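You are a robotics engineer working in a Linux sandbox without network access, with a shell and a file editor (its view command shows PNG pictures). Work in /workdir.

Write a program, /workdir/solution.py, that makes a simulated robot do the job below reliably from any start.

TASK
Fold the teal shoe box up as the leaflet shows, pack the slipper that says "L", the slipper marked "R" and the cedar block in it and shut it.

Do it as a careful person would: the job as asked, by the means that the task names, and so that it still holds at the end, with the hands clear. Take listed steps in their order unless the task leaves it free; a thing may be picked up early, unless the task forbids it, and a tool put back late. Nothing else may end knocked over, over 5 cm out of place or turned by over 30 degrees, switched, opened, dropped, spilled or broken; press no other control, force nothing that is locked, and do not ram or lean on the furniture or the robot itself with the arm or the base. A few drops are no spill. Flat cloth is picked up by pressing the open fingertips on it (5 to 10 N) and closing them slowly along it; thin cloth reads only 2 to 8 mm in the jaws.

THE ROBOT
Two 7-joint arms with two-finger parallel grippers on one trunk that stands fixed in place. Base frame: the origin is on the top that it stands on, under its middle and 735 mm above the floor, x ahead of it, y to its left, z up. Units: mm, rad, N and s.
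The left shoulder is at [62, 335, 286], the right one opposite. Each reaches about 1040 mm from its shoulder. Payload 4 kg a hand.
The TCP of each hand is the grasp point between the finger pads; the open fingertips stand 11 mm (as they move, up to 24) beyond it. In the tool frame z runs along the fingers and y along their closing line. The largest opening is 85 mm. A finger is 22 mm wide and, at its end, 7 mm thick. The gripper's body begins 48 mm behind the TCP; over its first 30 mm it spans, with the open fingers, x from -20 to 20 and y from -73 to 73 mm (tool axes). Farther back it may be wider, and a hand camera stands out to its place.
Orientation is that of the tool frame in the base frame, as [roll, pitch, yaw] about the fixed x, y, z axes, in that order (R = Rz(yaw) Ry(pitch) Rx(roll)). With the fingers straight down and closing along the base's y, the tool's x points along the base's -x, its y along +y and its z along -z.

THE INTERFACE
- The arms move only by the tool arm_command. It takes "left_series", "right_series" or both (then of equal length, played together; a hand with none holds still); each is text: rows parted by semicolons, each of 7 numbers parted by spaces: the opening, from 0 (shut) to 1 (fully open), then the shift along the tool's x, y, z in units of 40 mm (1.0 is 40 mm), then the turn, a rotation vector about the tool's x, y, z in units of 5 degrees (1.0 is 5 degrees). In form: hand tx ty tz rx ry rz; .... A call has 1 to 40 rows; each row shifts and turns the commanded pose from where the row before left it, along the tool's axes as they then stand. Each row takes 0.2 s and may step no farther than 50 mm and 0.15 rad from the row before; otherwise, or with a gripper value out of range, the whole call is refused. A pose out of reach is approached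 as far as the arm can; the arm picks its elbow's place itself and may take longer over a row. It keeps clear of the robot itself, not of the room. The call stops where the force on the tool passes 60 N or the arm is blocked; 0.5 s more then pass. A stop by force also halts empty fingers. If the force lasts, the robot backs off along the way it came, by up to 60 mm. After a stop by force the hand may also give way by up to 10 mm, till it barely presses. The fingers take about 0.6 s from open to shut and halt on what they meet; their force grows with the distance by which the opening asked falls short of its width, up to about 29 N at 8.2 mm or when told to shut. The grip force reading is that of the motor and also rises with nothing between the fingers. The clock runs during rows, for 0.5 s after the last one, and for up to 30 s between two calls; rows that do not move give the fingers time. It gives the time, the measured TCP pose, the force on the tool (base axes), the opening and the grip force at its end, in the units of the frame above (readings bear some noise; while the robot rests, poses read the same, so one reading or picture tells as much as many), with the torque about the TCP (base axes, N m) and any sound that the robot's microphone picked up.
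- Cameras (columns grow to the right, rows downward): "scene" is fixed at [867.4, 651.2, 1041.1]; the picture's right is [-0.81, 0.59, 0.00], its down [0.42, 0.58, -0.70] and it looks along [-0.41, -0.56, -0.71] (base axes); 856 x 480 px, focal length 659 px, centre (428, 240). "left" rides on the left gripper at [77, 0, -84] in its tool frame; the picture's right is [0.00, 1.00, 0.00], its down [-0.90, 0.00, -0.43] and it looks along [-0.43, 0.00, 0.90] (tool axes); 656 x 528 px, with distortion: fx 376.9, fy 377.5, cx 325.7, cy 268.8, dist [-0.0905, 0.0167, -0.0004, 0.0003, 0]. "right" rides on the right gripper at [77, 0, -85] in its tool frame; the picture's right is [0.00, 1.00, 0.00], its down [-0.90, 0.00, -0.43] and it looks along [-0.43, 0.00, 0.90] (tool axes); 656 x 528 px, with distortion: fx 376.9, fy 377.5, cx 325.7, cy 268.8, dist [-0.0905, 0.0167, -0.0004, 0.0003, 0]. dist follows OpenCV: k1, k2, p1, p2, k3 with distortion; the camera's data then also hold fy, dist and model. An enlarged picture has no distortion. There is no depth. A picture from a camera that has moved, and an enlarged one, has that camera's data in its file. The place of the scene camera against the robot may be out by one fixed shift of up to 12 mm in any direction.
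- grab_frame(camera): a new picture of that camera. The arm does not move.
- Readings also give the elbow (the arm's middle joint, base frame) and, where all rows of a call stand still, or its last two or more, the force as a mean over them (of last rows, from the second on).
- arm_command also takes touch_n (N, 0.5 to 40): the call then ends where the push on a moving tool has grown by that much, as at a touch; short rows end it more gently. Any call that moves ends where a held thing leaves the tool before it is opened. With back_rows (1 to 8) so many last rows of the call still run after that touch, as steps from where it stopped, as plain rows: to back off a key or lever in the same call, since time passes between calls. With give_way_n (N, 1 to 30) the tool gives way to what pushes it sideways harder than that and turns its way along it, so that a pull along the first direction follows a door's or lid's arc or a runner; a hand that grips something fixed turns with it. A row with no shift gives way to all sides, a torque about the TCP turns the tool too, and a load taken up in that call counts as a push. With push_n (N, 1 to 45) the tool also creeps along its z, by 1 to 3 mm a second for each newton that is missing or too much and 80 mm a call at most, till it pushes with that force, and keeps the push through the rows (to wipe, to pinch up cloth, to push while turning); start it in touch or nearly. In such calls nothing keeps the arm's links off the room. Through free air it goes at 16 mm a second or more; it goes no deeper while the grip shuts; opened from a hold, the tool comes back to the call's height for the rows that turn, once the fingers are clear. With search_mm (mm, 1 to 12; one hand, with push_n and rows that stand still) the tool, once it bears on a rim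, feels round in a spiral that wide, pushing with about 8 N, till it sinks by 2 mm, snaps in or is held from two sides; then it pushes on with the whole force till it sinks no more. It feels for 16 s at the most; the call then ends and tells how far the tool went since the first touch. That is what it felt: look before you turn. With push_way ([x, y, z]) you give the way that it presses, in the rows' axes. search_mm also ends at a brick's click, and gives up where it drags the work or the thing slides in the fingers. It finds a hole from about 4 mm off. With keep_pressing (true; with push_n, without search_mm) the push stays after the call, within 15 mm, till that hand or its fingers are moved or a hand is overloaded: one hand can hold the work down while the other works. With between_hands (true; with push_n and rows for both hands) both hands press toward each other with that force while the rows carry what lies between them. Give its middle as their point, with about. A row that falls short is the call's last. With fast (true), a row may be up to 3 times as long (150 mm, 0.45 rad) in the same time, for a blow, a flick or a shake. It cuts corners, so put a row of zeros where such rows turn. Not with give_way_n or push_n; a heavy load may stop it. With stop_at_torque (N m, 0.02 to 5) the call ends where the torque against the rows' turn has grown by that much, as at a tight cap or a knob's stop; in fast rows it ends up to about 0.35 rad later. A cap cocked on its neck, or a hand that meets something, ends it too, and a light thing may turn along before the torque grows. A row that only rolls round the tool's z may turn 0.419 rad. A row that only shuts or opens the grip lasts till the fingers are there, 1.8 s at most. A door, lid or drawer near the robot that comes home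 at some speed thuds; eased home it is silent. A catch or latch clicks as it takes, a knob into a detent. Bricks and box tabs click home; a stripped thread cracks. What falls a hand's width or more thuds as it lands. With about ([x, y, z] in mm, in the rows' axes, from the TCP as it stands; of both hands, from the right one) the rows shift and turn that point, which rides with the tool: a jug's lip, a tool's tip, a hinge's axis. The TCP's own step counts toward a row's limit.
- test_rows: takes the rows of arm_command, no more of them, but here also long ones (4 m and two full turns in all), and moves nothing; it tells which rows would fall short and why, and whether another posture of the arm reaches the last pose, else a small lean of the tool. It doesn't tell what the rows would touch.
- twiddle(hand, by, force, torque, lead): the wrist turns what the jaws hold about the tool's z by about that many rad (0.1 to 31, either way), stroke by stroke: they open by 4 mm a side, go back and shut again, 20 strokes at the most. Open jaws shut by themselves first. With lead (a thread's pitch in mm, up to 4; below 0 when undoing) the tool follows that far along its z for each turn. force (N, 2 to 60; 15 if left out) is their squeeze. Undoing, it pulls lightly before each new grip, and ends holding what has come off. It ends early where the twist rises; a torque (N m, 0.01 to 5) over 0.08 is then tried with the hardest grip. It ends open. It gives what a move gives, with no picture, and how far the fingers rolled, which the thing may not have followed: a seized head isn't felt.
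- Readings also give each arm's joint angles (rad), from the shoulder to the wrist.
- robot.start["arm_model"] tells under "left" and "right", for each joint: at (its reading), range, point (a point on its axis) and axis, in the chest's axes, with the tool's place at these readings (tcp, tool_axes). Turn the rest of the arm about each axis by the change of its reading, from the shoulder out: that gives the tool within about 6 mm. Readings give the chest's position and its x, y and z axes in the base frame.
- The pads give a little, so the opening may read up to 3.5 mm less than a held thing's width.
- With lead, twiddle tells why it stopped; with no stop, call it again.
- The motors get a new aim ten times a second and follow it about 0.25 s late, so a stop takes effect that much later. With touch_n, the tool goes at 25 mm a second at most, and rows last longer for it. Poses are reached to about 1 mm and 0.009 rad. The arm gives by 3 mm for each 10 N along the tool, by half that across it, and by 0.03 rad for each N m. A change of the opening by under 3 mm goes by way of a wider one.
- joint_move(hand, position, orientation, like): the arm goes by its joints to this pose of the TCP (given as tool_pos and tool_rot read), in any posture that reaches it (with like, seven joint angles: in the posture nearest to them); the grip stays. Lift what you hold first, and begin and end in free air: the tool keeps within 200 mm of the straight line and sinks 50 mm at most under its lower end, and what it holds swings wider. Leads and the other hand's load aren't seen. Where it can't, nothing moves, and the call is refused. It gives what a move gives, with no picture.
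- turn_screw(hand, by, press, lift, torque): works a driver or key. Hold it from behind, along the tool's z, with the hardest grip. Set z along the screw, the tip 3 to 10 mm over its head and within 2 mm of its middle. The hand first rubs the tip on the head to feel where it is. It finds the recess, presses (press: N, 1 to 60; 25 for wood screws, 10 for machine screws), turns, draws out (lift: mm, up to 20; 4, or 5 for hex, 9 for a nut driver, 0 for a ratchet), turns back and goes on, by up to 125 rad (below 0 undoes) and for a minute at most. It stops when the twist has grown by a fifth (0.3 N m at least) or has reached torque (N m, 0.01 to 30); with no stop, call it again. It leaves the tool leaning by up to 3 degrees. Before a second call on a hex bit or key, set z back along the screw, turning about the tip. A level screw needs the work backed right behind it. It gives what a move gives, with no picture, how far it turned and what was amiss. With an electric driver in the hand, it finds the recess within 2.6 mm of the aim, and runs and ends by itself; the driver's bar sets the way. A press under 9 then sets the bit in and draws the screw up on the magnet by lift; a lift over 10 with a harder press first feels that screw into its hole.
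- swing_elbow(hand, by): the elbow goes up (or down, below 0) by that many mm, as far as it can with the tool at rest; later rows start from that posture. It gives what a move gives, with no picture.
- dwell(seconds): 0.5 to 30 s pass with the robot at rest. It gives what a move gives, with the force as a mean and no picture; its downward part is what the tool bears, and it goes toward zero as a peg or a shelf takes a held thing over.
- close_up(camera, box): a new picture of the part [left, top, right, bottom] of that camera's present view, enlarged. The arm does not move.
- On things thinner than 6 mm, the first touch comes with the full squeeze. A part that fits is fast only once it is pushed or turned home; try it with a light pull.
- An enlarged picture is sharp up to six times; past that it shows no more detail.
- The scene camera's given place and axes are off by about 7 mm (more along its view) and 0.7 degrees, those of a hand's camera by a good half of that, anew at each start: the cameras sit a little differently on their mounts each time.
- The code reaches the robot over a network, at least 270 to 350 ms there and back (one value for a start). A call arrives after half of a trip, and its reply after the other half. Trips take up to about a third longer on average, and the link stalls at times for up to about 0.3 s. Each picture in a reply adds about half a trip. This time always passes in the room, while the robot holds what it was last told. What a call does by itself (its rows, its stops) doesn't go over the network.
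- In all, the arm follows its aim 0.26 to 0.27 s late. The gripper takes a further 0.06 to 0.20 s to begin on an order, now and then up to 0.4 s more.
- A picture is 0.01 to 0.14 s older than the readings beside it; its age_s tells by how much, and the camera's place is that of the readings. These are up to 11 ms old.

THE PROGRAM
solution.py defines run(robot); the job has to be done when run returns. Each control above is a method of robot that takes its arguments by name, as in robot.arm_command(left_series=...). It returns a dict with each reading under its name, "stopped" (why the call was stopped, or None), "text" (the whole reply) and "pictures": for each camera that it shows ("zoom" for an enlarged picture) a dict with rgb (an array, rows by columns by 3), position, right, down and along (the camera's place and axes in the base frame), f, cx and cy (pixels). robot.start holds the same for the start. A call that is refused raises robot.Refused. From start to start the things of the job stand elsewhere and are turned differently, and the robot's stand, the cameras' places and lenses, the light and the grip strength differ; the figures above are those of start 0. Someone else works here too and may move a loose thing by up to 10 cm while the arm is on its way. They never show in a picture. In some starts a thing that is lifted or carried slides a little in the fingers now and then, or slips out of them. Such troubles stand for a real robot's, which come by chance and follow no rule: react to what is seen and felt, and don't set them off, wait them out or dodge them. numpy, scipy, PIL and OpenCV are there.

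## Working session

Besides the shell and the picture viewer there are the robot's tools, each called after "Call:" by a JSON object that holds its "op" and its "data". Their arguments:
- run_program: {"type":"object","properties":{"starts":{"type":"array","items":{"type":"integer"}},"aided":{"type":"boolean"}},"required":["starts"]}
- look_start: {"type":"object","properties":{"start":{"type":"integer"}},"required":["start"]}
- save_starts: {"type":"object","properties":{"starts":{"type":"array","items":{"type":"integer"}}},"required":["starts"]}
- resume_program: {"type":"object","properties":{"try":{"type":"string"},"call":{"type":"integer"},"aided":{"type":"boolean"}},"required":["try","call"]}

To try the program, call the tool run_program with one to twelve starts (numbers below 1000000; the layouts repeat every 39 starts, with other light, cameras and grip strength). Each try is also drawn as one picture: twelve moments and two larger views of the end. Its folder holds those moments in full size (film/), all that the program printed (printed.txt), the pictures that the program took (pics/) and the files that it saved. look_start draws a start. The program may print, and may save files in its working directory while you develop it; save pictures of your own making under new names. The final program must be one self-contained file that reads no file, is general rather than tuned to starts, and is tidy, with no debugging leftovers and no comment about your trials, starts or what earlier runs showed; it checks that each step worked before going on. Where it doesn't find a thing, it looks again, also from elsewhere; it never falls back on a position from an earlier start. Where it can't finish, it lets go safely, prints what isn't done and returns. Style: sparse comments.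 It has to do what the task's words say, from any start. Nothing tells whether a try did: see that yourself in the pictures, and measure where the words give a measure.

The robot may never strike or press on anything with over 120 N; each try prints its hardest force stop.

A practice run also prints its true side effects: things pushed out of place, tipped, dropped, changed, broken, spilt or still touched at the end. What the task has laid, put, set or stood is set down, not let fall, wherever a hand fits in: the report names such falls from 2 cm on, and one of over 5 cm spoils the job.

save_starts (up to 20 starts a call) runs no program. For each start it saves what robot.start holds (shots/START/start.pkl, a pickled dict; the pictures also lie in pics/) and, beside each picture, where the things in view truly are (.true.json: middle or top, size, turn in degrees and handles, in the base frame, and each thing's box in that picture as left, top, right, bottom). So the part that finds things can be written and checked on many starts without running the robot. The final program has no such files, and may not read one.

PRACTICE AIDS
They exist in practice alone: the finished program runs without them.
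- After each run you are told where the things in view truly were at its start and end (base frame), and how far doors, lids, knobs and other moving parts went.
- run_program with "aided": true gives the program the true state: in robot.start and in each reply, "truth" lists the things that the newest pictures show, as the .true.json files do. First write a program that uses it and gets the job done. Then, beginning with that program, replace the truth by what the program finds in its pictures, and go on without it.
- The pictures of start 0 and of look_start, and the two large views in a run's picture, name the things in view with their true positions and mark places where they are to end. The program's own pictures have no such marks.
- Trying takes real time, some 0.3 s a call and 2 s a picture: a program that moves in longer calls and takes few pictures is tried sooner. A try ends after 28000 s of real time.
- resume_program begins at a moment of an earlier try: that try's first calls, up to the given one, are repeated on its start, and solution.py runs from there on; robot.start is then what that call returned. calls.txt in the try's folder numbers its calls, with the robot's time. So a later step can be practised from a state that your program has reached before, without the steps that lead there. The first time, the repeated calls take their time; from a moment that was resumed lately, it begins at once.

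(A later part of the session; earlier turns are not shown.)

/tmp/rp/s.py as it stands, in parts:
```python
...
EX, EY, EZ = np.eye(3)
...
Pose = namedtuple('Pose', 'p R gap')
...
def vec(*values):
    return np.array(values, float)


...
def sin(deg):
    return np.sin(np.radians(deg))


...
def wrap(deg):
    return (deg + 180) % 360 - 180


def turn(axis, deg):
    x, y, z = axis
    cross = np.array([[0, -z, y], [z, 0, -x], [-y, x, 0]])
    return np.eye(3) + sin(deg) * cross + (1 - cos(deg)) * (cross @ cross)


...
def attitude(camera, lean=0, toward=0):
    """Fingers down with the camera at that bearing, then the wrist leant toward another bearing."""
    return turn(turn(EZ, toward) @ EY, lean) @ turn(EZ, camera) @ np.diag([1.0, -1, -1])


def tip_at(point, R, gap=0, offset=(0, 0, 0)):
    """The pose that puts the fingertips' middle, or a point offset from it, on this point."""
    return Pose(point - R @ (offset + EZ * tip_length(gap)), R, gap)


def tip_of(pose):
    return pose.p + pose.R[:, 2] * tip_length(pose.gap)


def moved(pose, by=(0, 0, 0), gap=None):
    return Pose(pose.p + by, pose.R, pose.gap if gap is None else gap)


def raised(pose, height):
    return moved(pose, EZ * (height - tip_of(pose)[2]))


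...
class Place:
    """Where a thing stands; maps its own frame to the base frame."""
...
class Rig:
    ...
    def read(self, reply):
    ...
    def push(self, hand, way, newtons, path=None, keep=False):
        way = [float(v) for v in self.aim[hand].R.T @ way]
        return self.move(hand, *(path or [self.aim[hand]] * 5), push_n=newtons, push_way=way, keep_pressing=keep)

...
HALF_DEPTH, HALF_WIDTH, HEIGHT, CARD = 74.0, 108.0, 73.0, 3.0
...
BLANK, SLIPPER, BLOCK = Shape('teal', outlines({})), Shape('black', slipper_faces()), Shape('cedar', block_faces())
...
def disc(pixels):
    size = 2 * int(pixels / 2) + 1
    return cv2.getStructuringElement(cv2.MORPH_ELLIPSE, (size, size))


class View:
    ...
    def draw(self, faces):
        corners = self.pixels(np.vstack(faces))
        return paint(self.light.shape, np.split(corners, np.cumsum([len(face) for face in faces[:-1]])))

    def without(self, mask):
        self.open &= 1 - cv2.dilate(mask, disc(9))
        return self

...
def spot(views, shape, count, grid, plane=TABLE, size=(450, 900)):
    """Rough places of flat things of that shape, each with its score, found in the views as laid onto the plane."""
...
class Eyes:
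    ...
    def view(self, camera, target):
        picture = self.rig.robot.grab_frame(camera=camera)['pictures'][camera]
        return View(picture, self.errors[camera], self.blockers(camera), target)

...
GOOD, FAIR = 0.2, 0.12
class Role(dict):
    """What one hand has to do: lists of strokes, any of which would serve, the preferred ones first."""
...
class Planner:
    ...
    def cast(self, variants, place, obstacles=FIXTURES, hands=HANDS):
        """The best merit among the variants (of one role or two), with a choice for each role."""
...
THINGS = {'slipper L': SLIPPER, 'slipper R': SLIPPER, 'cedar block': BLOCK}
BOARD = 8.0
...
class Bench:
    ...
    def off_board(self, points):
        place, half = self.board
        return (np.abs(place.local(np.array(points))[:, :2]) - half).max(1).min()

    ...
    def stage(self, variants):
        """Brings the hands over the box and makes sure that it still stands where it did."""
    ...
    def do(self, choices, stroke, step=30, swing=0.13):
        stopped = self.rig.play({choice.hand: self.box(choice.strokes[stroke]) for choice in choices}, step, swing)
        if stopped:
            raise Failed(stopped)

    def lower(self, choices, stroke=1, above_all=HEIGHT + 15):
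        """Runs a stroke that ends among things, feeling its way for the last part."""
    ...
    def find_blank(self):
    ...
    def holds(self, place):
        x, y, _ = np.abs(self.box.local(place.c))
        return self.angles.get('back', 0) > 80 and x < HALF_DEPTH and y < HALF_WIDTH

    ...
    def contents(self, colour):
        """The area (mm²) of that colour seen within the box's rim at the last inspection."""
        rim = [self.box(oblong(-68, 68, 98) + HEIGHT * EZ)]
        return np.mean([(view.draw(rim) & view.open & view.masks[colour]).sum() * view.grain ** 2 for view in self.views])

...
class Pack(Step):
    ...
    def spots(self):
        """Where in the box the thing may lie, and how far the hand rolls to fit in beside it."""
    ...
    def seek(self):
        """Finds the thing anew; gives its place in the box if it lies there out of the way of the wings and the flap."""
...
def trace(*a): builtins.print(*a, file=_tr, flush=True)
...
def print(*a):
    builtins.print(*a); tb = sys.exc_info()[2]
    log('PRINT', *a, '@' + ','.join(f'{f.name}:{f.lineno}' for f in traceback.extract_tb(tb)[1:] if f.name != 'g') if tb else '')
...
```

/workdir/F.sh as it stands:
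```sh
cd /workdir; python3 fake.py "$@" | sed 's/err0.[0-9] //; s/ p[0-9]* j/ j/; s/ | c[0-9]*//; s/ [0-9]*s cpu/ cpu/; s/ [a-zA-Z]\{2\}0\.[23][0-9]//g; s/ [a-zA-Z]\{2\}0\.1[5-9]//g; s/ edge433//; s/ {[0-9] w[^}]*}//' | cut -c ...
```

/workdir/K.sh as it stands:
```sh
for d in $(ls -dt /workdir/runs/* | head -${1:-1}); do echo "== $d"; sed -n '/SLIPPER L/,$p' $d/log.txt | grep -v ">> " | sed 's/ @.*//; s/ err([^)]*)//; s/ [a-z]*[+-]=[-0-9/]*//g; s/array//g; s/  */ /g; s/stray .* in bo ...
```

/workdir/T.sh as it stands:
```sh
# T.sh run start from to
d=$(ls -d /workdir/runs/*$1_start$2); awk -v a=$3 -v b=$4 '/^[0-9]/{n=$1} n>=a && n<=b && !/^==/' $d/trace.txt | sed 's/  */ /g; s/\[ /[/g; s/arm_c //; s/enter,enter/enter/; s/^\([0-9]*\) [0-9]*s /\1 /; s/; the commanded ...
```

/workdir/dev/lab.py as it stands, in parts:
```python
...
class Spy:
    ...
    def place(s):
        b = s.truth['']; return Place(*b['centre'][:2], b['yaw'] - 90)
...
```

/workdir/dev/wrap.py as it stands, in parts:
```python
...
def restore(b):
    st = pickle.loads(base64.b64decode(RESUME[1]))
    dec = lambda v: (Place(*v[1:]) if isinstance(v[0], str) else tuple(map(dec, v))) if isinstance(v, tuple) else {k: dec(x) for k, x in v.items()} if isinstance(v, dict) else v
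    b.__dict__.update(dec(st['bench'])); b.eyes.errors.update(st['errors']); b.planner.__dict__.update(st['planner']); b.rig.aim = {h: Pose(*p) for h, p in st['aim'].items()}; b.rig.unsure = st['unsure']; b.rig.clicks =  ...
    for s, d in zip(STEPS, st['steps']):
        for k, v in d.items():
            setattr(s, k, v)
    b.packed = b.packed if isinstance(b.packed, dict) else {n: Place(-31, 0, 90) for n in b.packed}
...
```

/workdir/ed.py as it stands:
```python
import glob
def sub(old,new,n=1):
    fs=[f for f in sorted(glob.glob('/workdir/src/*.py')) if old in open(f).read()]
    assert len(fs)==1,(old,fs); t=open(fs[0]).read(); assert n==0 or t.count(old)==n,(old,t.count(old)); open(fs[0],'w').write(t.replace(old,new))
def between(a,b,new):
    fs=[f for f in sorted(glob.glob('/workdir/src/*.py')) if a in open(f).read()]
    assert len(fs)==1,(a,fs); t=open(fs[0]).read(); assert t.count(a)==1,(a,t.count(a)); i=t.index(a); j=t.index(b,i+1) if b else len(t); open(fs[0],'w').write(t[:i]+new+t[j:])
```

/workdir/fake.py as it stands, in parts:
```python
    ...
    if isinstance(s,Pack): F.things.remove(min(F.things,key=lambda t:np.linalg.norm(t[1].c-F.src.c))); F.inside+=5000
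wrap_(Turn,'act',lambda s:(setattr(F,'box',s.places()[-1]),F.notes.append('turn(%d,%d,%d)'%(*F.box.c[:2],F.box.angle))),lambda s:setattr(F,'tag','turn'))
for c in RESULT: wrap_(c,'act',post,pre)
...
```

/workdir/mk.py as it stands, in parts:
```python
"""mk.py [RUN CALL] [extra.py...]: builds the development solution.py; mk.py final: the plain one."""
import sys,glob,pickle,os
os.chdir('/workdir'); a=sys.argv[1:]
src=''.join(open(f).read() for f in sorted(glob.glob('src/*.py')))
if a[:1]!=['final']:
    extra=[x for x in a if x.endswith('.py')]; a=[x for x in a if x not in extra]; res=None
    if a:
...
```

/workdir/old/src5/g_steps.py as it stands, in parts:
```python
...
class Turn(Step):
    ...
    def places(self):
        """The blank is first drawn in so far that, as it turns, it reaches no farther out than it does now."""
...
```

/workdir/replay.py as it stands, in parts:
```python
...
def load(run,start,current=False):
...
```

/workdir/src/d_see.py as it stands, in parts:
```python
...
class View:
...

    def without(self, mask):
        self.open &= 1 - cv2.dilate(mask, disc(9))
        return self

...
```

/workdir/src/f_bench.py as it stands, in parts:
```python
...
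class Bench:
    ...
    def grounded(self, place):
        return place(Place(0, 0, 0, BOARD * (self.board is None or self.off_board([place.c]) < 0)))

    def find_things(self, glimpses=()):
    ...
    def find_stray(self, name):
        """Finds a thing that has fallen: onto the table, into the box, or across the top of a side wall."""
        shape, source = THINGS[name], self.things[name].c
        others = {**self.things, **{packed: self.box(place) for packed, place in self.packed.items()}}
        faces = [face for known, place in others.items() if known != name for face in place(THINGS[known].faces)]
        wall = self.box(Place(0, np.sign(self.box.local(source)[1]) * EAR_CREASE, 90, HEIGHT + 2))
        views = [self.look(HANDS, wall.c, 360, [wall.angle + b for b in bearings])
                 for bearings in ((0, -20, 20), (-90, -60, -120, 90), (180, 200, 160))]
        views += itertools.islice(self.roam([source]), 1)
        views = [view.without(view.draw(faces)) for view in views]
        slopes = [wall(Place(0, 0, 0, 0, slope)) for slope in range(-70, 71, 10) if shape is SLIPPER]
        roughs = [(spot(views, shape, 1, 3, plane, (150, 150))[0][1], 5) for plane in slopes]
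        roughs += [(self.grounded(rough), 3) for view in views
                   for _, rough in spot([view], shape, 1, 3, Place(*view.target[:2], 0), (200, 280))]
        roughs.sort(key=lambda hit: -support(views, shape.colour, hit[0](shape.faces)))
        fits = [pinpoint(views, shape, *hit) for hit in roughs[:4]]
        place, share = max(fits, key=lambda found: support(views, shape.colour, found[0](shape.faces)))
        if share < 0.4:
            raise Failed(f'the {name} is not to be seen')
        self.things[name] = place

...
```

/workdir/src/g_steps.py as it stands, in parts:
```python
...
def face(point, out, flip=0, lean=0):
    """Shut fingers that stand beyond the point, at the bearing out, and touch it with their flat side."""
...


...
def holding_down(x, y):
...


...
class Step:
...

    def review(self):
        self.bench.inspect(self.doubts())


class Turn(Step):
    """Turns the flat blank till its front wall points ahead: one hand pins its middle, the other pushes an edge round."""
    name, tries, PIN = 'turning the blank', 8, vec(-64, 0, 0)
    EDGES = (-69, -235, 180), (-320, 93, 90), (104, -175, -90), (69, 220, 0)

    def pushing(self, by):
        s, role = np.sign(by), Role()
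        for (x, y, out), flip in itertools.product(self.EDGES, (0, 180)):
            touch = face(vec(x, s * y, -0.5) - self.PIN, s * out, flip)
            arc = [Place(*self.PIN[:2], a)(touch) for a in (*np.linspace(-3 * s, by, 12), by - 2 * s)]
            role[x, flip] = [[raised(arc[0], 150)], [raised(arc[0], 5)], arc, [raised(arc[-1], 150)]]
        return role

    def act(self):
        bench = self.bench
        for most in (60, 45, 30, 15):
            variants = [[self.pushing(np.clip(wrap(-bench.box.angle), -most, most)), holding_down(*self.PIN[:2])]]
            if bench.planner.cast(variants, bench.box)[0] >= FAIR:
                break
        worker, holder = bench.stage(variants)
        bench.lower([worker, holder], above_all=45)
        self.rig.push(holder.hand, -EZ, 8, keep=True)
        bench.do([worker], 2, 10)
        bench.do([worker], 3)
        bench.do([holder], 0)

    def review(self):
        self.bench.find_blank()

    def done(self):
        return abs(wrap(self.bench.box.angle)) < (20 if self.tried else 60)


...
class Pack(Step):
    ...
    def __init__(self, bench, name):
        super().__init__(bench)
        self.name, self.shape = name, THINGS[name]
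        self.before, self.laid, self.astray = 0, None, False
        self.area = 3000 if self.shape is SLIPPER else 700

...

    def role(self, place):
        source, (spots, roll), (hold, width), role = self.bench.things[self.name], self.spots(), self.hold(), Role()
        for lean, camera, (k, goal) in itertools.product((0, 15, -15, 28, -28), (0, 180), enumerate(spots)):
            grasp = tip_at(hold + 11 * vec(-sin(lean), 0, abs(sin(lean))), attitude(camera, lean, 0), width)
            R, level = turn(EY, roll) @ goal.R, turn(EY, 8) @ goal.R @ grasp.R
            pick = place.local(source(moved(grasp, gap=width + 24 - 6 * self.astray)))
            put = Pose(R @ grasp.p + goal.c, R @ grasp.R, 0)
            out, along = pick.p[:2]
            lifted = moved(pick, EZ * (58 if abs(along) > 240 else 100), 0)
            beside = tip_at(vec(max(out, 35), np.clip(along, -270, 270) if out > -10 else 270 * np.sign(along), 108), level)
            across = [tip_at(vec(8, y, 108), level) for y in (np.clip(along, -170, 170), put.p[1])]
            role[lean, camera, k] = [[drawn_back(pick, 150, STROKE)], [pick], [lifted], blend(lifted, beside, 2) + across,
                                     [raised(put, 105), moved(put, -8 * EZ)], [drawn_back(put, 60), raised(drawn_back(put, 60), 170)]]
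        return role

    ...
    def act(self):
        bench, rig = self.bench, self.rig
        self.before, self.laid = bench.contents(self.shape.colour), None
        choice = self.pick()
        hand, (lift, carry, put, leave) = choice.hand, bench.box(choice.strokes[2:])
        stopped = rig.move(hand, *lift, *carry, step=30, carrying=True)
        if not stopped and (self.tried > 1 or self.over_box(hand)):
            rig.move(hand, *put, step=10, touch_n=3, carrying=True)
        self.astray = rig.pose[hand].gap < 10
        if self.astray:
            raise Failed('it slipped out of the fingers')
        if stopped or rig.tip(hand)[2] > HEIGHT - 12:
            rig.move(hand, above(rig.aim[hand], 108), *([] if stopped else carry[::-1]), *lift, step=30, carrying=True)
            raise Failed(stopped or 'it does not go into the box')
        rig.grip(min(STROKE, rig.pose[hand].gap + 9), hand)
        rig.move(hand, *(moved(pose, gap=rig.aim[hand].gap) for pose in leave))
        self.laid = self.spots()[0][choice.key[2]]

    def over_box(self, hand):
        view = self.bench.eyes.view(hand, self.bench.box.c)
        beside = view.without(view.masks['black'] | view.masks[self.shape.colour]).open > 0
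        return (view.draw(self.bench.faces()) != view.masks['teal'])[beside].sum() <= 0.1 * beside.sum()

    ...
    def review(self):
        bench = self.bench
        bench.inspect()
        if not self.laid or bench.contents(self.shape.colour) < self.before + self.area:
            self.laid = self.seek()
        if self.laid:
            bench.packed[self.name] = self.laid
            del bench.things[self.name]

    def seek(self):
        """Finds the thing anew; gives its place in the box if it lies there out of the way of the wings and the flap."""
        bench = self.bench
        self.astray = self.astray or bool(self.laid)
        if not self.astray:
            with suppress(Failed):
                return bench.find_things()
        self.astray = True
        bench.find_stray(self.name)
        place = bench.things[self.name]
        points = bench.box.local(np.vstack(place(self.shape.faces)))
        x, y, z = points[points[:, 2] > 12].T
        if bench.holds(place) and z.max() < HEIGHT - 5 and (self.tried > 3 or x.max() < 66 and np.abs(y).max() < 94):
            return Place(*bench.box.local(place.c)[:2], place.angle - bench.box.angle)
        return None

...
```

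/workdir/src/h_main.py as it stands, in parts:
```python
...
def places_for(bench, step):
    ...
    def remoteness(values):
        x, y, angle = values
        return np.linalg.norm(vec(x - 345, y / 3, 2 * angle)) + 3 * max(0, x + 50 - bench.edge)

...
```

```bash
cd /workdir && python3 - <<'E'
import pickle
rec=pickle.load(open('runs/063_start36/rec.pkl','rb')); last=None
for i in (20,21,22,45,46,47,68,69,70,91,92,114,115,116,117):
    r=rec[i][2]; print(i,r['clock'],*[(r[h+'_tool_pos'],r[h+'_contact_force']) for h in ('left','right')])
E
```

```text
20 50.7 ([483.9, 62.2, 30.2], [0.7, -1.0, -0.5]) ([214.4, 131.3, 28.6], [0.8, -1.3, 8.1])
21 58.6 ([408.1, 331.6, 24.1], [0.4, -0.5, 0.2]) ([213.0, 131.6, 28.8], [-1.1, 0.6, 8.6])
22 60.8 ([408.2, 332.5, 175.0], [-0.9, 0.5, 1.0]) ([213.0, 131.6, 28.7], [-0.6, 0.6, 9.0])
45 121.2 ([194.7, 154.5, 28.5], [-0.6, 1.2, 9.1]) ([301.3, -79.9, 29.6], [0.1, -0.2, -0.1])
46 129.1 ([195.7, 154.7, 28.5], [0.6, 0.8, 7.2]) ([450.5, 144.6, 26.7], [-0.5, 1.8, 4.2])
47 131.3 ([195.7, 154.7, 28.5], [0.0, 1.7, 7.7]) ([450.8, 141.5, 174.8], [-0.1, 0.1, -0.1])
68 178.5 ([423.3, 105.1, 28.9], [0.3, 0.2, 0.3]) ([173.0, 191.8, 28.5], [0.1, -2.8, 7.5])
69 186.4 ([377.0, 368.5, 23.9], [-0.1, -0.3, -0.7]) ([171.3, 193.6, 28.7], [-1.8, 0.0, 8.5])
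70 188.5 ([374.8, 369.6, 176.0], [-0.3, -0.5, 0.2]) ([171.2, 193.7, 28.6], [-0.3, -0.4, 9.2])
91 241.6 ([368.8, 344.0, 29.3], [0.4, 0.0, 0.3]) ([132.8, 218.3, 28.6], [1.5, -1.9, 9.5])
92 245.0 ([326.8, 403.5, 24.5], [0.3, 0.1, 0.2]) ([130.7, 219.2, 28.5], [-0.8, -1.2, 7.3])
114 303.5 ([190.4, 313.4, 28.5], [3.5, -1.7, 30.3]) ([353.2, 198.3, 30.6], [0.0, 0.7, -0.4])
115 305.0 ([190.4, 313.4, 28.5], [3.8, -2.5, 29.2]) ([352.9, 197.7, 23.9], [-0.4, -0.7, 4.1])
116 306.9 ([190.3, 313.4, 28.5], [2.6, -2.5, 30.1]) ([345.3, 200.2, 24.2], [8.8, -2.7, 2.9])
117 313.1 ([187.4, 314.2, 28.6], [-0.7, 1.1, 29.3]) ([274.7, 218.7, 68.2], [-0.2, -0.6, 0.8])
```

```bash
cd /workdir && python3 - <<'E'
exec(open('/workdir/ed.py').read())
s=open('src/g_steps.py').read()
a=s.index('class Turn(Step):'); b=s.index('    def review(self):\n        self.bench.find_blank()')
s=s[:a]+'''class Turn(Step):
    """Turns the flat blank till its front wall points ahead: one hand pushes an edge round, the other brakes it."""
    name, tries, MIDDLE = 'turning the blank', 8, vec(-75, 0, 0)
    EDGES = (-69, -235, 180), (-320, 93, 90), (104, -175, -90), (69, 220, 0)

    def roles(self, by, x, y, out):
        def strokes(flip):
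            touch = face(lever, s * out, flip)
            arc = [Place(*self.MIDDLE[:2], a)(touch) for a in (*np.linspace(-3 * s, by, 12), by - 2 * s)]
            return [[raised(arc[0], 150)], [raised(arc[0], 5)], arc, [raised(arc[-1], 150)]]

        s = np.sign(by)
        lever = vec(x, s * y, -0.5) - self.MIDDLE
        return [Role({flip: strokes(flip) for flip in (0, 180)}), holding_down(*(self.MIDDLE + lever / 5)[:2])]

    def act(self):
        bench = self.bench
        for most in (60, 45, 30, 15):
            variants = [self.roles(np.clip(wrap(-bench.box.angle), -most, most), *edge) for edge in self.EDGES]
            if bench.planner.cast(variants, bench.box)[0] >= FAIR:
                break
        worker, holder = bench.stage(variants)
        bench.lower([worker, holder], above_all=45)
        self.rig.push(holder.hand, -EZ, 8, keep=True)
        bench.do([worker], 2, 10)
        bench.do([worker], 3)
        bench.do([holder], 0)

'''+s[b:]
open('src/g_steps.py','w').write(s)
sub('''        for lean, camera, (k, goal) in itertools.product((0, 15, -15, 28, -28), (0, 180), enumerate(spots)):
            grasp = tip_at(hold + 11 * vec(-sin(lean), 0, abs(sin(lean))), attitude(camera, lean, 0), width)
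''','''        for lean, camera, (k, goal) in itertools.product((0, 15, -15, 28, -28, 40, -40), (0, 180), enumerate(spots)):
            grasp, steeper = (tip_at(hold + 11 * vec(-sin(a), 0, abs(sin(a))), attitude(camera, a, 0), width)
                              for a in (lean, np.clip(lean, -28, 28)))
''')
sub("put = Pose(R @ grasp.p + goal.c, R @ grasp.R, 0)","put = Pose(R @ steeper.p + goal.c, R @ steeper.R, 0)")
sub("vec(x - 345, y / 3, 2 * angle)","vec(x - (315 if bench.fixed else 345), y / 3, 2 * angle)")
f=open('fake.py').read()
f=f.replace("setattr(F,'box',s.places()[-1])","setattr(F,'box',F.box(Place(-75,0,np.clip(wrap(-F.box.angle),-60,60))(Place(75,0,0))))")
open('fake.py','w').write(f)
E
python3 mk.py; sh F.sh 36 13; grep -h "enter \[('[a-z]*', (-\?28, [0-9]*, [01])" -A12 runs/05[6-9]*/trace.txt runs/06*/trace.txt | grep "enter \[('[a-z]*', (-\?28\|touch_n': 3" | cut -c1-150
```

```text
36 (154,124,-170) turn(202,66,-110) turn(276,79,-50) turn(302,137,0) ->(365,120,-5) ->(315,105,-4) j3 cpu24 y-643
13 (281,-198,51) ->(345,-225,0) ->(375,-150,0) ->(335,-75,4) j2 cpu23 y-611
   enter [('right', (-28, 0, 0), 0.2)]
   enter [('right', (-28, 0, 0), 0.14)]
   enter [('right', (-28, 0, 0), 0.21)]
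325 744s arm_c <lambda>,act r [-28.5  32.4  22.4] g62.1 F[-0.  -0.6  1.5] {'touch_n': 3} ["stopped in row 16 (right hand): the force on the tool chang
   enter [('left', (-28, 180, 0), 0.25)]
240 574s arm_c act l [ 21.3 -40.5  21.6] g62.0 F[ 0.3  0.7 -0.2] {'touch_n': 3} ["stopped in row 13 (left hand): the force on the tool changed by as m
   enter [('left', (-28, 180, 1), 0.18)]
255 605s arm_c act l [-22.1 -46.4  32.3] g30.2 F[-1.  -0.5  0.9] {'touch_n': 3} ["stopped in row 13 (left hand): the force on the tool changed by as m
   enter [('left', (-28, 180, 1), 0.24)]
286 693s arm_c act l [-21.7 -48.1  31.6] g30.0 F[-0.7 -0.6  0.6] {'touch_n': 3} ["stopped in row 13 (left hand): the force on the tool changed by as m
   enter [('right', (28, 0, 1), 0.26)]
   enter [('left', (28, 0, 0), 0.27)]
261 597s arm_c act l [ 23.1 -27.4  23.6] g61.8 F[-0.4  0.   1.4] {'touch_n': 3} ["stopped in row 13 (left hand): the force on the tool changed by as m
```

```bash
cd /workdir && cat dev/drop.py dev/d1.py; python3 mk.py 56 214 49 dev/drop.py dev/d1.py
```

```text
_mv = Rig.move
def _move(rig, hand, *path, **o):
    if DROPS and o.get('carrying') and o.get('step') == 30 and len(path) == 5:
        y = DROPS.pop(0)
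        if y is not None:
            P = densify([rig.aim[hand], *path], 3, 0.05); k = min(range(len(P) // 3, len(P)), key=lambda i: abs(abs(B.box.local(P[i].p)[1]) - y))
            _mv(rig, hand, *P[:k + 1][::-5][::-1], **o); rig.grip(85, hand); log('DROPPED at', y)
            _mv(rig, hand, moved(rig.aim[hand], 70 * EZ)); rig.grip(0, hand); return 'the held thing left the tool'
    return _mv(rig, hand, *path, **o)
Rig.move = _move
def _stop(s): raise StopIteration
DROPS=[85,None,50,None,85]
runs/056_start49
```

Call:
{"op": "resume_program", "data": {"try": "056_start49", "call": 214, "aided": true}}

```text
start 49: the program ran to its end; ended at 591 s after 46 calls; force stops 0; side effects: none; picture: runs/064_start49/film.png
truly, at the start (base frame, mm): teal shoe box middle [274.0, -207.0, 2.0], turned 71.0 degrees; slipper middle [258.0, 275.0, 25.0], turned -21.0 degrees; teal shoe box inside top [270.0, -205.0, 3.0], turned 71.0 degrees; slipper middle [223.0, 189.0, 25.0], turned -24.0 degrees; cedar block middle [366.0, 181.0, 17.0], turned -108.0 degrees; teal shoe box right front ear middle [423.0, -112.0, 2.0], turned to -0.0 degrees (shut 90.0, open 0.0); teal shoe box right inner wall middle [348.0, 5.0, 2.0], turned to 0.0 degrees (shut 90.0, open 0.0); white work board middle [282.0, 215.0, 4.0], turned -112.0 degrees; teal shoe box front wall middle [377.0, -243.0, 2.0], turned to 0.0 degrees (shut 90.0, open 0.0); teal shoe box right outer wall middle [322.0, -70.0, 2.0], turned to 0.0 degrees (shut 90.0, open 0.0); teal shoe box right wall top middle [335.0, -32.0, 2.0], turned to 0.0 degrees (shut 90.0, open 0.0); teal shoe box left front ear middle [330.0, -374.0, 2.0], turned to -0.0 degrees (shut 90.0, open 0.0); teal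 shoe box right back ear middle [217.0, -39.0, 2.0], turned to 0.0 degrees (shut 90.0, open 0.0); teal shoe box back wall middle [169.0, -170.0, 2.0], turned to -0.0 degrees (shut 90.0, open 0.0); teal shoe box left outer wall middle [225.0, -343.0, 2.0], turned to 0.0 degrees (shut 90.0, open 0.0)
truly, at the end (base frame, mm): teal shoe box middle [381.0, -149.0, 2.0], turned 90.0 degrees; slipper middle [258.0, 275.0, 25.0], turned -21.0 degrees; teal shoe box inside top [377.0, -149.0, 3.0], turned 90.0 degrees; slipper middle [223.0, 189.0, 25.0], turned -24.0 degrees; cedar block middle [366.0, 181.0, 17.0], turned -108.0 degrees; teal shoe box tuck flap middle [286.0, -149.0, 251.0], turned to 0.0 degrees (shut 90.0, open 0.0); teal shoe box right lid wing middle [295.0, -24.0, 148.0], turned to 0.2 degrees (shut 90.0, open 0.0); teal shoe box left lid wing middle [295.0, -274.0, 148.0], turned to -1.3 degrees (shut 90.0, open 0.0); teal shoe box lid middle [295.0, -149.0, 147.0], turned to -0.3 degrees (shut 90.0, open 0.0); teal shoe box left wall top middle [381.0, -254.0, 74.0], turned to 94.2 degrees (shut 90.0, open 0.0); teal shoe box right wall top middle [381.0, -44.0, 74.0], turned to 94.4 degrees (shut 90.0, open 0.0); teal shoe box left front ear middle [422.0, -254.0, 37.0], turned to 89.6 degrees (shut 90.0, open 0.0); teal shoe box left outer wall middle [381.0, -257.0, 38.0], turned to 89.6 degrees (shut 90.0, open 0.0); teal shoe box right front ear middle [421.0, -44.0, 37.0], turned to 89.6 degrees (shut 90.0, open 0.0); teal shoe box right outer wall middle [381.0, -40.0, 38.0], turned to 89.6 degrees (shut 90.0, open 0.0); teal shoe box left inner wall middle [381.0, -250.0, 38.0], turned to 85.3 degrees (shut 90.0, open 0.0)
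truly, parts that move: teal shoe box right front ear turns from 90 (shut) to 0 (open) degrees: -0 at the start, -0 to 89.6 on the way, 89.6 at the end; teal shoe box right inner wall turns from 90 (shut) to 0 (open) degrees: 0 at the start, 0 to 85 on the way, 85 at the end; teal shoe box front wall turns from 90 (shut) to 0 (open) degrees: 0 at the start, 0 to 89.6 on the way, 89.6 at the end; teal shoe box right outer wall turns from 90 (shut) to 0 (open) degrees: 0 at the start, 0 to 89.6 on the way, 89.6 at the end; teal shoe box right wall top turns from 90 (shut) to 0 (open) degrees: 0 at the start, 0 to 94.4 on the way, 94.4 at the end; teal shoe box left front ear turns from 90 (shut) to 0 (open) degrees: -0 at the start, -0 to 89.6 on the way, 89.6 at the end; teal shoe box right back ear turns from 90 (shut) to 0 (open) degrees: 0 at the start, 0 to 89.6 on the way, 89.6 at the end; teal shoe box back wall turns from 90 (shut) to 0 (open) degrees: -0 at the start, -0 to 85.5 on the way, 85.5 at the end
outer side walls: the fingers missed the card
outer side walls: the fingers missed the card
outer side walls: the fingers missed the card
Stopped, as 4 attempts have failed. Not done: outer side walls, back and side walls, slipper L, slipper R, cedar block, tuck flap, shutting the lid.
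```

```bash
cd /workdir && sh K.sh
```

```text
== /workdir/runs/064_start49
```

```bash
cd /workdir && sed -i "s/for s, d in zip(STEPS, st\['steps'\]):/for s, d in zip(STEPS[::-1], st['steps'][::-1]):/" dev/wrap.py && python3 mk.py 56 214 49 dev/drop.py dev/d1.py
```

```text
runs/056_start49
```

Call:
{"op": "resume_program", "data": {"try": "056_start49", "call": 214, "aided": true}}

```text
start 49: the program ran to its end; ended at 961 s after 205 calls; force stops 0; side effects: cedar block was dropped, not set down; cedar block was let fall 9 cm into its place; picture: runs/065_start49/film.png
truly, at the start (base frame, mm): teal shoe box middle [274.0, -207.0, 2.0], turned 71.0 degrees; slipper middle [258.0, 275.0, 25.0], turned -21.0 degrees; teal shoe box inside top [270.0, -205.0, 3.0], turned 71.0 degrees; slipper middle [223.0, 189.0, 25.0], turned -24.0 degrees; cedar block middle [366.0, 181.0, 17.0], turned -108.0 degrees; teal shoe box right front ear middle [423.0, -112.0, 2.0], turned to -0.0 degrees (shut 90.0, open 0.0); teal shoe box right inner wall middle [348.0, 5.0, 2.0], turned to 0.0 degrees (shut 90.0, open 0.0); white work board middle [282.0, 215.0, 4.0], turned -112.0 degrees; teal shoe box front wall middle [377.0, -243.0, 2.0], turned to 0.0 degrees (shut 90.0, open 0.0); teal shoe box right outer wall middle [322.0, -70.0, 2.0], turned to 0.0 degrees (shut 90.0, open 0.0); teal shoe box right wall top middle [335.0, -32.0, 2.0], turned to 0.0 degrees (shut 90.0, open 0.0); teal shoe box left front ear middle [330.0, -374.0, 2.0], turned to -0.0 degrees (shut 90.0, open 0.0); teal shoe box right back ear middle [217.0, -39.0, 2.0], turned to 0.0 degrees (shut 90.0, open 0.0); teal shoe box back wall middle [169.0, -170.0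, 2.0], turned to -0.0 degrees (shut 90.0, open 0.0); teal shoe box left outer wall middle [225.0, -343.0, 2.0], turned to 0.0 degrees (shut 90.0, open 0.0)
truly, at the end (base frame, mm): teal shoe box left wall top middle [341.0, -223.0, 74.0], turned to 94.8 degrees (shut 90.0, open 0.0); teal shoe box right wall top middle [323.0, -14.0, 74.0], turned to 94.8 degrees (shut 90.0, open 0.0); teal shoe box left lid wing middle [338.0, -216.0, 44.0], turned to 88.7 degrees (shut 90.0, open 0.0); teal shoe box right lid wing middle [320.0, -21.0, 44.0], turned to 88.7 degrees (shut 90.0, open 0.0); teal shoe box right front ear middle [363.0, -10.0, 37.0], turned to 89.6 degrees (shut 90.0, open 0.0); teal shoe box left front ear middle [381.0, -220.0, 37.0], turned to 89.6 degrees (shut 90.0, open 0.0); teal shoe box left outer wall middle [342.0, -226.0, 38.0], turned to 89.7 degrees (shut 90.0, open 0.0); teal shoe box right outer wall middle [322.0, -10.0, 38.0], turned to 89.7 degrees (shut 90.0, open 0.0); teal shoe box left inner wall middle [341.0, -220.0, 38.0], turned to 85.1 degrees (shut 90.0, open 0.0); teal shoe box right inner wall middle [323.0, -17.0, 38.0], turned to 85.1 degrees (shut 90.0, open 0.0); teal shoe box lid middle [328.0, -119.0, 72.0], turned to 93.5 degrees (shut 90.0, open 0.0); teal shoe box front wall middle [406.0, -112.0, 38.0], turned to 89.7 degrees (shut 90.0, open 0.0); teal shoe box tuck flap middle [401.0, -112.0, 37.0], turned to 86.0 degrees (shut 90.0, open 0.0); teal shoe box back wall middle [257.0, -125.0, 38.0], turned to 88.3 degrees (shut 90.0, open 0.0); white work board middle [282.0, 215.0, 4.0], turned -112.0 degrees
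truly, parts that move: teal shoe box right front ear turns from 90 (shut) to 0 (open) degrees: -0 at the start, -0 to 89.6 on the way, 89.6 at the end; teal shoe box right inner wall turns from 90 (shut) to 0 (open) degrees: 0 at the start, 0 to 85.2 on the way, 85.1 at the end; teal shoe box front wall turns from 90 (shut) to 0 (open) degrees: 0 at the start, 0 to 89.7 on the way, 89.7 at the end; teal shoe box right outer wall turns from 90 (shut) to 0 (open) degrees: 0 at the start, 0 to 89.9 on the way, 89.7 at the end; teal shoe box right wall top turns from 90 (shut) to 0 (open) degrees: 0 at the start, 0 to 94.8 on the way, 94.8 at the end; teal shoe box left front ear turns from 90 (shut) to 0 (open) degrees: -0 at the start, -0 to 89.6 on the way, 89.6 at the end; teal shoe box right back ear turns from 90 (shut) to 0 (open) degrees: 0 at the start, 0 to 89.7 on the way, 89.6 at the end; teal shoe box back wall turns from 90 (shut) to 0 (open) degrees: -0 at the start, -0 to 88.3 on the way, 88.3 at the end
slipper L: it slipped out of the fingers
slipper R: it slipped out of the fingers
cedar block: it slipped out of the fingers
The box is folded, packed and shut.
```

```bash
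cd /workdir && sh K.sh
```

```text
== /workdir/runs/065_start49
#220 511s SLIPPER L 
#229 DROPPED at 85
#231 PRINT slipper L: it slipped out of the fingers
#237 look s0.86 (379,-148,0.3) front=86/90 back=86/86 in 3900 0
#247 stray [10.5 55.4 40.2] tilt 33 [(([10. , 44.9, 58. ]), 33), (([-154.4, 337.8, 25. ]), 0)]
#247 570s SLIPPER L 1
#263 look s0.91 (379,-147,0.5) in 4145 0
#272 stray [-28.2 -0.1 0. ] tilt 0 [(([-28.8, 0.6, 20. ]), 0), (([-153.1, 337.6, 25. ]), 0)]
#272 633s SLIPPER R 
#280 DROPPED at 50
#282 PRINT slipper R: it slipped out of the fingers
#288 look s0.87 (379,-148,0.4) in 7095 0
#298 stray [15.2 78.5 51. ] tilt 43 [(([-28.6, 0.8, 20. ]), 0), (([15.8, 65.6, 64. ]), 44)]
#298 690s SLIPPER R 1
#312 look s0.89 (376,-145,1.3) in 8814 0
#323 stray [29.2 -3.3 0. ] tilt 0 [(([-36.1, 1.4, 20. ]), 0), (([28.9, -3.1, 20. ]), 0)]
#323 750s CEDAR BLOCK 
#332 DROPPED at 85
#334 PRINT cedar block: it slipped out of the fingers
#340 look s0.94 (375,-144,1.5) in 8800 1172
#350 stray [29.6 48.1 0. ] tilt 0 [(([40.5, 58.1, 25. ]), 90)]
#350 810s TUCK FLAP 
#367 look s0.94 (376,-143,1.6) flap=34/33
#367 SHIFT to (335,-120,5.0)
#378 look s0.93 (334,-117,4.6)
#378 864s SHUTTING THE LID 
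#419 look s0.77 (333,-118,5.4) back=86/88 lid=93/94 flap=88/86
#419 PRINT The box is folded, packed and shut. 
#419 end 960s cpu 14
```

```bash
cd /workdir && for d in runs/04[6-9]* runs/05* runs/06[0-3]*; do python3 - $d <<'E'
import sys,re
d=sys.argv[1]
try: T=open(d+'/trace.txt').read().split('\n')
except: sys.exit()
cur=''
for i,l in enumerate(T):
    m=re.match(r'== \d+s ([A-Z ]+\d?)',l)
    if m: cur=m.group(1)
    if 'held thing left' in l and ('SLIPPER' in cur or 'BLOCK' in cur):
        nxt=[x for x in T[i:] if re.match(r'== \d+s [A-Z]',x)][:1]
        st=[re.sub(r'.*in box','',x)[:34] for x in T[i:i+60] if x.startswith('== stray')][:1]
        print(d[5:],cur,re.sub(r' F\[.*?\]|\(.*','',l)[:90],st,nxt)
E
done
```

```text
048_start18 SLIPPER R  304 744s arm_c act r [-177.5  331.3   63.2] g0.0  ['stopped in row 3  [] ['== 770s SLIPPER R 1']
048_start18 SLIPPER R  == >> act stopped in row 3  [] ['== 770s SLIPPER R 1']
056_start22 SLIPPER L  344 781s arm_c act l [-137.4  343.    85.4] g0.0  ['stopped in row 21  [] ['== 796s SLIPPER L 1']
056_start22 SLIPPER L  == >> act stopped in row 21  [] ['== 796s SLIPPER L 1']
056_start8 SLIPPER L  221 518s arm_c act l [ 52.4 278.9 106. ] g0.0  ['stopped in row 14  [] []
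056_start8 SLIPPER L  == >> act stopped in row 14  [] []
058_start8 SLIPPER L 2 273 616s arm_c <lambda>,act r [ 37.8 151.1 122. ] g0.0  ['stopped in row 9  [' [ 29.4 117.8  59.7] tilt 54 [(arr'] ['== 659s SLIPPER L 3']
058_start8 SLIPPER L 2 == >> <lambda>,act stopped in row 9  [' [ 29.4 117.8  59.7] tilt 54 [(arr'] ['== 659s SLIPPER L 3']
058_start8 SLIPPER L 3 298 676s arm_c <lambda>,act r [ 35.5 144.7 126.8] g0.1  ['stopped in row 8  [' [ 26.7 122.9  54.5] tilt 48 [(arr'] ['== 718s SLIPPER L 4']
058_start8 SLIPPER L 3 == >> <lambda>,act stopped in row 8  [' [ 26.7 122.9  54.5] tilt 48 [(arr'] ['== 718s SLIPPER L 4']
060_start8 SLIPPER L  226 518s arm_c act,_move l [ 42.6 363.7  76.2] g0.0  ['stopped in row 10  [' [ 67.7 380.6   8. ] tilt 0 [(arra'] ['== 557s SLIPPER L 1']
060_start8 SLIPPER L  == >> act,_move stopped in row 10  [' [ 67.7 380.6   8. ] tilt 0 [(arra'] ['== 557s SLIPPER L 1']
060_start8 SLIPPER R  267 614s arm_c act,_move l [ 72.1 265.6 107.4] g0.0  ['stopped in row 33  [' [ 84.3 336.8   8. ] tilt 0 [(arra'] ['== 651s SLIPPER R 1']
060_start8 SLIPPER R  == >> act,_move stopped in row 33  [' [ 84.3 336.8   8. ] tilt 0 [(arra'] ['== 651s SLIPPER R 1']
060_start8 CEDAR BLOCK  309 706s arm_c act,_move r [-23.9 439.7  77.3] g0.1  ['stopped in row 8  [' [-36.2 463.5   8. ] tilt 0 [(arra'] ['== 749s CEDAR BLOCK 1']
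060_start8 CEDAR BLOCK  == >> act,_move stopped in row 8  [' [-36.2 463.5   8. ] tilt 0 [(arra'] ['== 749s CEDAR BLOCK 1']
062_start28 SLIPPER L  223 538s arm_c act l [  9.9 175.8 107.8] g0.3  ['stopped in row 16  [' [ 17.  140.4  46.7] tilt 39 [(arr'] ['== 566s SLIPPER L 1']
062_start28 SLIPPER L  == >> act stopped in row 16  [' [ 17.  140.4  46.7] tilt 39 [(arr'] ['== 566s SLIPPER L 1']
062_start28 SLIPPER R  261 626s arm_c act l [ 16.9 206.5 108.8] g0.1  ['heard: thud', 'stopped in row 26  [' [ 38.8 319.7   0. ] tilt 0 [(arra'] ['== 658s SLIPPER R 1']
062_start28 SLIPPER R  == >> act heard: thud | stopped in row 26  [' [ 38.8 319.7   0. ] tilt 0 [(arra'] ['== 658s SLIPPER R 1']
062_start33 CEDAR BLOCK  273 662s arm_c act l [-102.5  333.8   86.9] g0.0  ['stopped in row 12  [' [-158.1  362.     8. ] tilt 0 [(a'] ['== 689s CEDAR BLOCK 1']
062_start33 CEDAR BLOCK  == >> act stopped in row 12  [' [-158.1  362.     8. ] tilt 0 [(a'] ['== 689s CEDAR BLOCK 1']
063_start36 SLIPPER L  335 821s arm_c act r [  31.1 -298.9  101. ] g0.2  ['stopped in row 11  [' [   8.2 -367.5    8. ] tilt 0 [(a'] ['== 851s SLIPPER L 1']
063_start36 SLIPPER L  == >> act stopped in row 11  [' [   8.2 -367.5    8. ] tilt 0 [(a'] ['== 851s SLIPPER L 1']
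```

```bash
cd /workdir && python3 - <<'E'
exec(open('/workdir/ed.py').read())
sub('''        if bench.holds(place) and z.max() < HEIGHT - 5 and (self.tried > 3 or x.max() < 66 and np.abs(y).max() < 94):
''','''        well_laid = self.laid and x.max() < 66 and np.abs(y).max() < 94
        if bench.holds(place) and z.max() < HEIGHT - 5 and (well_laid or self.tried > 3):
''')
sub('gives its place in the box if it lies there out of the way','gives its place in the box if it was laid there out of the way')
sub('''        return place(Place(0, 0, 0, BOARD * (self.board is None or self.off_board([place.c]) < 0)))
''','''        on_board = self.board is None or self.off_board([place.c]) < 0
        return place(Place(0, 0, 0, 2 * CARD if self.holds(place) else BOARD * on_board))
''')
E
echo "DROPS=[0,None,0,None,0]" > dev/d1.py; python3 mk.py 56 214 49 dev/drop.py dev/d1.py
```

```text
runs/056_start49
```

Call:
{"op": "resume_program", "data": {"try": "056_start49", "call": 214, "aided": true}}

```text
start 49: the program ran to its end; ended at 828 s after 144 calls; force stops 0; side effects: party sandal l was dropped, not set down; cedar block was dropped, not set down; slipper was let fall 10 cm into its place; cedar block was let fall 7 cm into its place; picture: runs/066_start49/film.png
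truly, at the start (base frame, mm): teal shoe box middle [274.0, -207.0, 2.0], turned 71.0 degrees; slipper middle [258.0, 275.0, 25.0], turned -21.0 degrees; teal shoe box inside top [270.0, -205.0, 3.0], turned 71.0 degrees; slipper middle [223.0, 189.0, 25.0], turned -24.0 degrees; cedar block middle [366.0, 181.0, 17.0], turned -108.0 degrees; teal shoe box right front ear middle [423.0, -112.0, 2.0], turned to -0.0 degrees (shut 90.0, open 0.0); teal shoe box right inner wall middle [348.0, 5.0, 2.0], turned to 0.0 degrees (shut 90.0, open 0.0); white work board middle [282.0, 215.0, 4.0], turned -112.0 degrees; teal shoe box front wall middle [377.0, -243.0, 2.0], turned to 0.0 degrees (shut 90.0, open 0.0); teal shoe box right outer wall middle [322.0, -70.0, 2.0], turned to 0.0 degrees (shut 90.0, open 0.0); teal shoe box right wall top middle [335.0, -32.0, 2.0], turned to 0.0 degrees (shut 90.0, open 0.0); teal shoe box left front ear middle [330.0, -374.0, 2.0], turned to -0.0 degrees (shut 90.0, open 0.0); teal shoe box right back ear middle [217.0, -39.0, 2.0], turned to 0.0 degrees (shut 90.0, open 0.0); teal shoe box back wall middle [169.0, -170.0, 2.0], turned to -0.0 degrees (shut 90.0, open 0.0); teal shoe box left outer wall middle [225.0, -343.0, 2.0], turned to 0.0 degrees (shut 90.0, open 0.0)
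truly, at the end (base frame, mm): teal shoe box middle [384.0, -148.0, 2.0], turned 89.0 degrees; slipper middle [394.0, -134.0, 20.0], turned 92.0 degrees; teal shoe box inside top [380.0, -147.0, 3.0], turned 89.0 degrees; slipper middle [344.0, -143.0, 23.0], turned -85.0 degrees; cedar block middle [382.0, -104.0, 42.0], turned -82.0 degrees; teal shoe box right lid wing middle [299.0, -22.0, 148.0], turned to 0.2 degrees (shut 90.0, open 0.0); teal shoe box left lid wing middle [295.0, -271.0, 148.0], turned to -1.3 degrees (shut 90.0, open 0.0); teal shoe box right wall top middle [386.0, -42.0, 74.0], turned to 94.4 degrees (shut 90.0, open 0.0); white work board middle [282.0, 215.0, 4.0], turned -112.0 degrees; teal shoe box tuck flap middle [288.0, -146.0, 251.0], turned to 0.0 degrees (shut 90.0, open 0.0); teal shoe box left wall top middle [383.0, -253.0, 74.0], turned to 94.2 degrees (shut 90.0, open 0.0); teal shoe box right outer wall middle [386.0, -39.0, 38.0], turned to 89.6 degrees (shut 90.0, open 0.0); teal shoe box right inner wall middle [386.0, -46.0, 38.0], turned to 85.0 degrees (shut 90.0, open 0.0); teal shoe box right back ear middle [343.0, -42.0, 39.0], turned to 89.6 degrees (shut 90.0, open 0.0); teal shoe box left outer wall middle [383.0, -256.0, 38.0], turned to 89.6 degrees (shut 90.0, open 0.0); teal shoe box lid middle [298.0, -146.0, 146.0], turned to -1.0 degrees (shut 90.0, open 0.0)
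truly, parts that move: teal shoe box right front ear turns from 90 (shut) to 0 (open) degrees: -0 at the start, -0 to 89.6 on the way, 89.6 at the end; teal shoe box right inner wall turns from 90 (shut) to 0 (open) degrees: 0 at the start, 0 to 85 on the way, 85 at the end; teal shoe box front wall turns from 90 (shut) to 0 (open) degrees: 0 at the start, 0 to 89.6 on the way, 89.6 at the end; teal shoe box right outer wall turns from 90 (shut) to 0 (open) degrees: 0 at the start, 0 to 89.6 on the way, 89.6 at the end; teal shoe box right wall top turns from 90 (shut) to 0 (open) degrees: 0 at the start, 0 to 94.4 on the way, 94.4 at the end; teal shoe box left front ear turns from 90 (shut) to 0 (open) degrees: -0 at the start, -0 to 89.6 on the way, 89.6 at the end; teal shoe box right back ear turns from 90 (shut) to 0 (open) degrees: 0 at the start, 0 to 89.6 on the way, 89.6 at the end; teal shoe box back wall turns from 90 (shut) to 0 (open) degrees: -0 at the start, -0 to 85.5 on the way, 85.5 at the end
slipper L: it slipped out of the fingers
slipper L: a hand met something on its way down
slipper L: a hand met something on its way down
slipper L: a hand met something on its way down
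cedar block: it slipped out of the fingers
Stopped, as the cedar block is not to be seen. Not done: cedar block, tuck flap, shutting the lid.
```

```bash
cd /workdir && sh K.sh
```

```text
== /workdir/runs/066_start49
#220 511s SLIPPER L 
#229 DROPPED at 0
#231 PRINT slipper L: it slipped out of the fingers
#237 look s0.88 (380,-148,0.3) front=86/90 back=86/86 in 4184 0
#247 stray [12.2 12.3 6. ] tilt 0 [(([10.6, 12.7, 20. ]), 0), (([-154.6, 337.6, 25. ]), 0)]
#247 571s SLIPPER L 1
#250 PRINT slipper L: a hand met something on its way down
#258 look s0.90 (380,-148,0.2) in 4212 0
#269 stray [12.4 12.1 6. ] tilt 0 [(([10.7, 12.5, 20. ]), 0), (([-156.3, 337. , 25. ]), 0)]
#269 625s SLIPPER L 2
#272 PRINT slipper L: a hand met something on its way down
#280 look s0.91 (381,-147,0.1) in 4190 0
#291 stray [11.2 12.6 6. ] tilt 0 [(([10.5, 13.2, 20. ]), 0), (([-156.8, 336.5, 25. ]), 0)]
#291 679s SLIPPER L 3
#294 PRINT slipper L: a hand met something on its way down
#302 look s0.91 (381,-147,-0.0) in 4179 0
#313 stray [11.3 13. 6. ] tilt 0 [(([10.7, 13.2, 20. ]), 0), (([-158.5, 336.1, 25. ]), 0)]
#313 733s SLIPPER R 
#328 look s0.93 (383,-147,-0.5) in 8771 0
#328 766s CEDAR BLOCK 
#336 DROPPED at 0
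#338 PRINT cedar block: it slipped out of the fingers
#344 look s0.92 (383,-147,-0.6) in 7164 1862
#354 PRINT Stopped, as the cedar block is not to be seen. Not done: cedar block, tuck flap, shutting the lid.
#358 end 828s cpu 10
```

```bash
cd /workdir && sh T.sh 066 49 247 252 | cut -c1-200; sh T.sh 066 49 269 273 | cut -c1-200; sh T.sh 066 49 318 324 | cut -c1-200; ls runs/066_start49/ | head -30; ls runs/066_start49/pics | tail -5
```

```text
248 act,pick,enter,travel,_move r [11.6 47.6 168.4] g84.4 F[-0. -0.2 0. ] 
249 act,pick,lower r [11.3 46.8 132.4] g78.9 F[-0.4 0.3 0. ] 
250 act,pick,lower r [13.8 46. 32.3] g78.9 F[-0.4 0.4 2.7] {'touch_n': 8} ["stopped in row 10 (right hand): touch
251 withdraw,grip l [10.2 420.8 289. ] g85.2 F[0.5 0.1 -0.5] 
252 withdraw,_move l [10.2 420.8 289. ] g85.2 F[1. -0.6 -0.3] 
270 act,pick,enter,travel,_move r [13.8 45.5 167.8] g84.9 F[-0.2 -0.1 0.3] 
271 act,pick,lower r [14.7 44.2 130.9] g78.9 F[0.5 -0. 0.5] 
272 act,pick,lower r [14.3 45.8 33. ] g78.9 F[-1.2 -0.5 0.3] {'touch_n': 8} ["stopped in row 10 (right hand): touch
273 withdraw,grip l [19.3 478.2 340.6] g85.2 F[0.2 0.3 0.6] 
319 act,pick,grip r [-128.9 323.5 16.5] g62.8 F[-0.5 0.1 2.2] 
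320 act,_move r [7.8 -37.9 113.4] g62.8 F[0.1 -0.3 -0.5] 
322 act,_move r [-28.2 -30.8 39.4] g62.1 F[-0.5 -0.6 -0.3] {'touch_n': 3} ["stopped in row 13 (right hand): touch
323 act,grip r [-27.4 -31.6 42. ] g70.9 F[0.5 -0.2 -0.9] 
324 act,_move r [-10.9 -49.4 176.9] g70.9 F[-0. 0.2 0.2] 
 enter [('left', (65, 25), 0.29), ('right', (-65, 25), 0.29)]
calls.txt
film
film.png
log.txt
pics
printed.txt
rec.pkl
snaps.pkl
solution.py
trace.txt
v217_look.jpg
v220_look.jpg
v237_look.jpg
v247_stray.jpg
v258_look.jpg
v269_stray.jpg
v280_look.jpg
v291_stray.jpg
v302_look.jpg
v313_stray.jpg
v328_look.jpg
v344_look.jpg
399_right.png
402_left.json
402_left.png
404_left.json
404_left.png
```

```bash
cd /workdir && python3 - <<'E'
exec(open('/workdir/ed.py').read())
sub('''        faces = [face for known, place in others.items() if known != name for face in place(THINGS[known].faces)]
''','''        others = [(THINGS[known].colour, place(THINGS[known].faces)) for known, place in others.items() if known != name]
''')
sub('''        views = [view.without(view.draw(faces)) for view in views]
        slopes = [wall(Place(0, 0, 0, 0, slope)) for slope in range(-70, 71, 10) if shape is SLIPPER]
        roughs = [(spot(views, shape, 1, 3, plane, (150, 150))[0][1], 5) for plane in slopes]
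''','''        for view, (colour, faces) in itertools.product(views, others):
            view.without(cv2.dilate(view.draw(faces), disc(9)) & view.masks[colour], 3)
        planes = [wall(Place(0, 0, 0, 0, slope)) for slope in range(-70, 71, 10) if shape is SLIPPER]
        planes += [self.box(Place(0, 0, 0, height)) for height in (15, 30)]
        roughs = [(spot(views, shape, 1, 3, plane, (150, 150))[0][1], 5) for plane in planes]
''')
sub('''    def without(self, mask):
        self.open &= 1 - cv2.dilate(mask, disc(9))''','''    def without(self, mask, margin):
        self.open &= 1 - cv2.dilate(mask, disc(margin))''')
sub("view.masks['black'] | view.masks[self.shape.colour]).open","view.masks['black'] | view.masks[self.shape.colour], 9).open")
sub("self.before, self.laid, self.astray = 0, None, False","self.before, self.laid, self.astray = np.inf, None, False")
sub("self.before, self.laid = bench.contents(self.shape.colour), None","self.before, self.laid = min(self.before, bench.contents(self.shape.colour)), None")
sub('''        if not self.laid or bench.contents(self.shape.colour) < self.before + self.area:
            self.laid = self.seek()
''','''        within = bench.contents(self.shape.colour) > self.before + self.area
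        try:
            if self.tried > 1 or not (self.laid and within):
                self.laid = self.seek()
        except Failed:
            if not within:
                raise
            self.laid = self.laid or self.spots()[0][0]
''')
sub('''            pick = place.local(source(moved(grasp, gap=width + 24 - 6 * self.astray)))
''','''            pick = place.local(self.fitted(source(moved(grasp, gap=width + 24 - 8 * self.astray))))
''')
sub('''    def role(self, place):
        source, (spots''','''    def fitted(self, pose):
        """Within the box the hand rolls about its lower fingertip, to fit between the front and back walls."""
        box, local = self.bench.box, self.bench.box.local(pose)
        x, y, z = tip_of(local)
        spare = HALF_DEPTH - abs(local.R[0, 1]) * (pose.gap / 2 + 30) - abs(local.R[0, 0]) * 20
        if max(abs(x) - HALF_DEPTH, abs(y) - HALF_WIDTH, z - 35) > 0:
            return pose
        roll = np.clip(-0.8 * np.sign(x) * max(0, abs(x + 2) - spare), -15, 15)
        rise = abs(sin(roll) * local.R[0, 1]) * pose.gap / 2
        return box(tip_at(vec(x, y, max(z, 5 + rise)), turn(EY, roll) @ local.R, pose.gap))

    def role(self, place):
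        source, (spots''')
E
python3 mk.py 56 214 49 dev/drop.py dev/d1.py
```

```text
runs/056_start49
```

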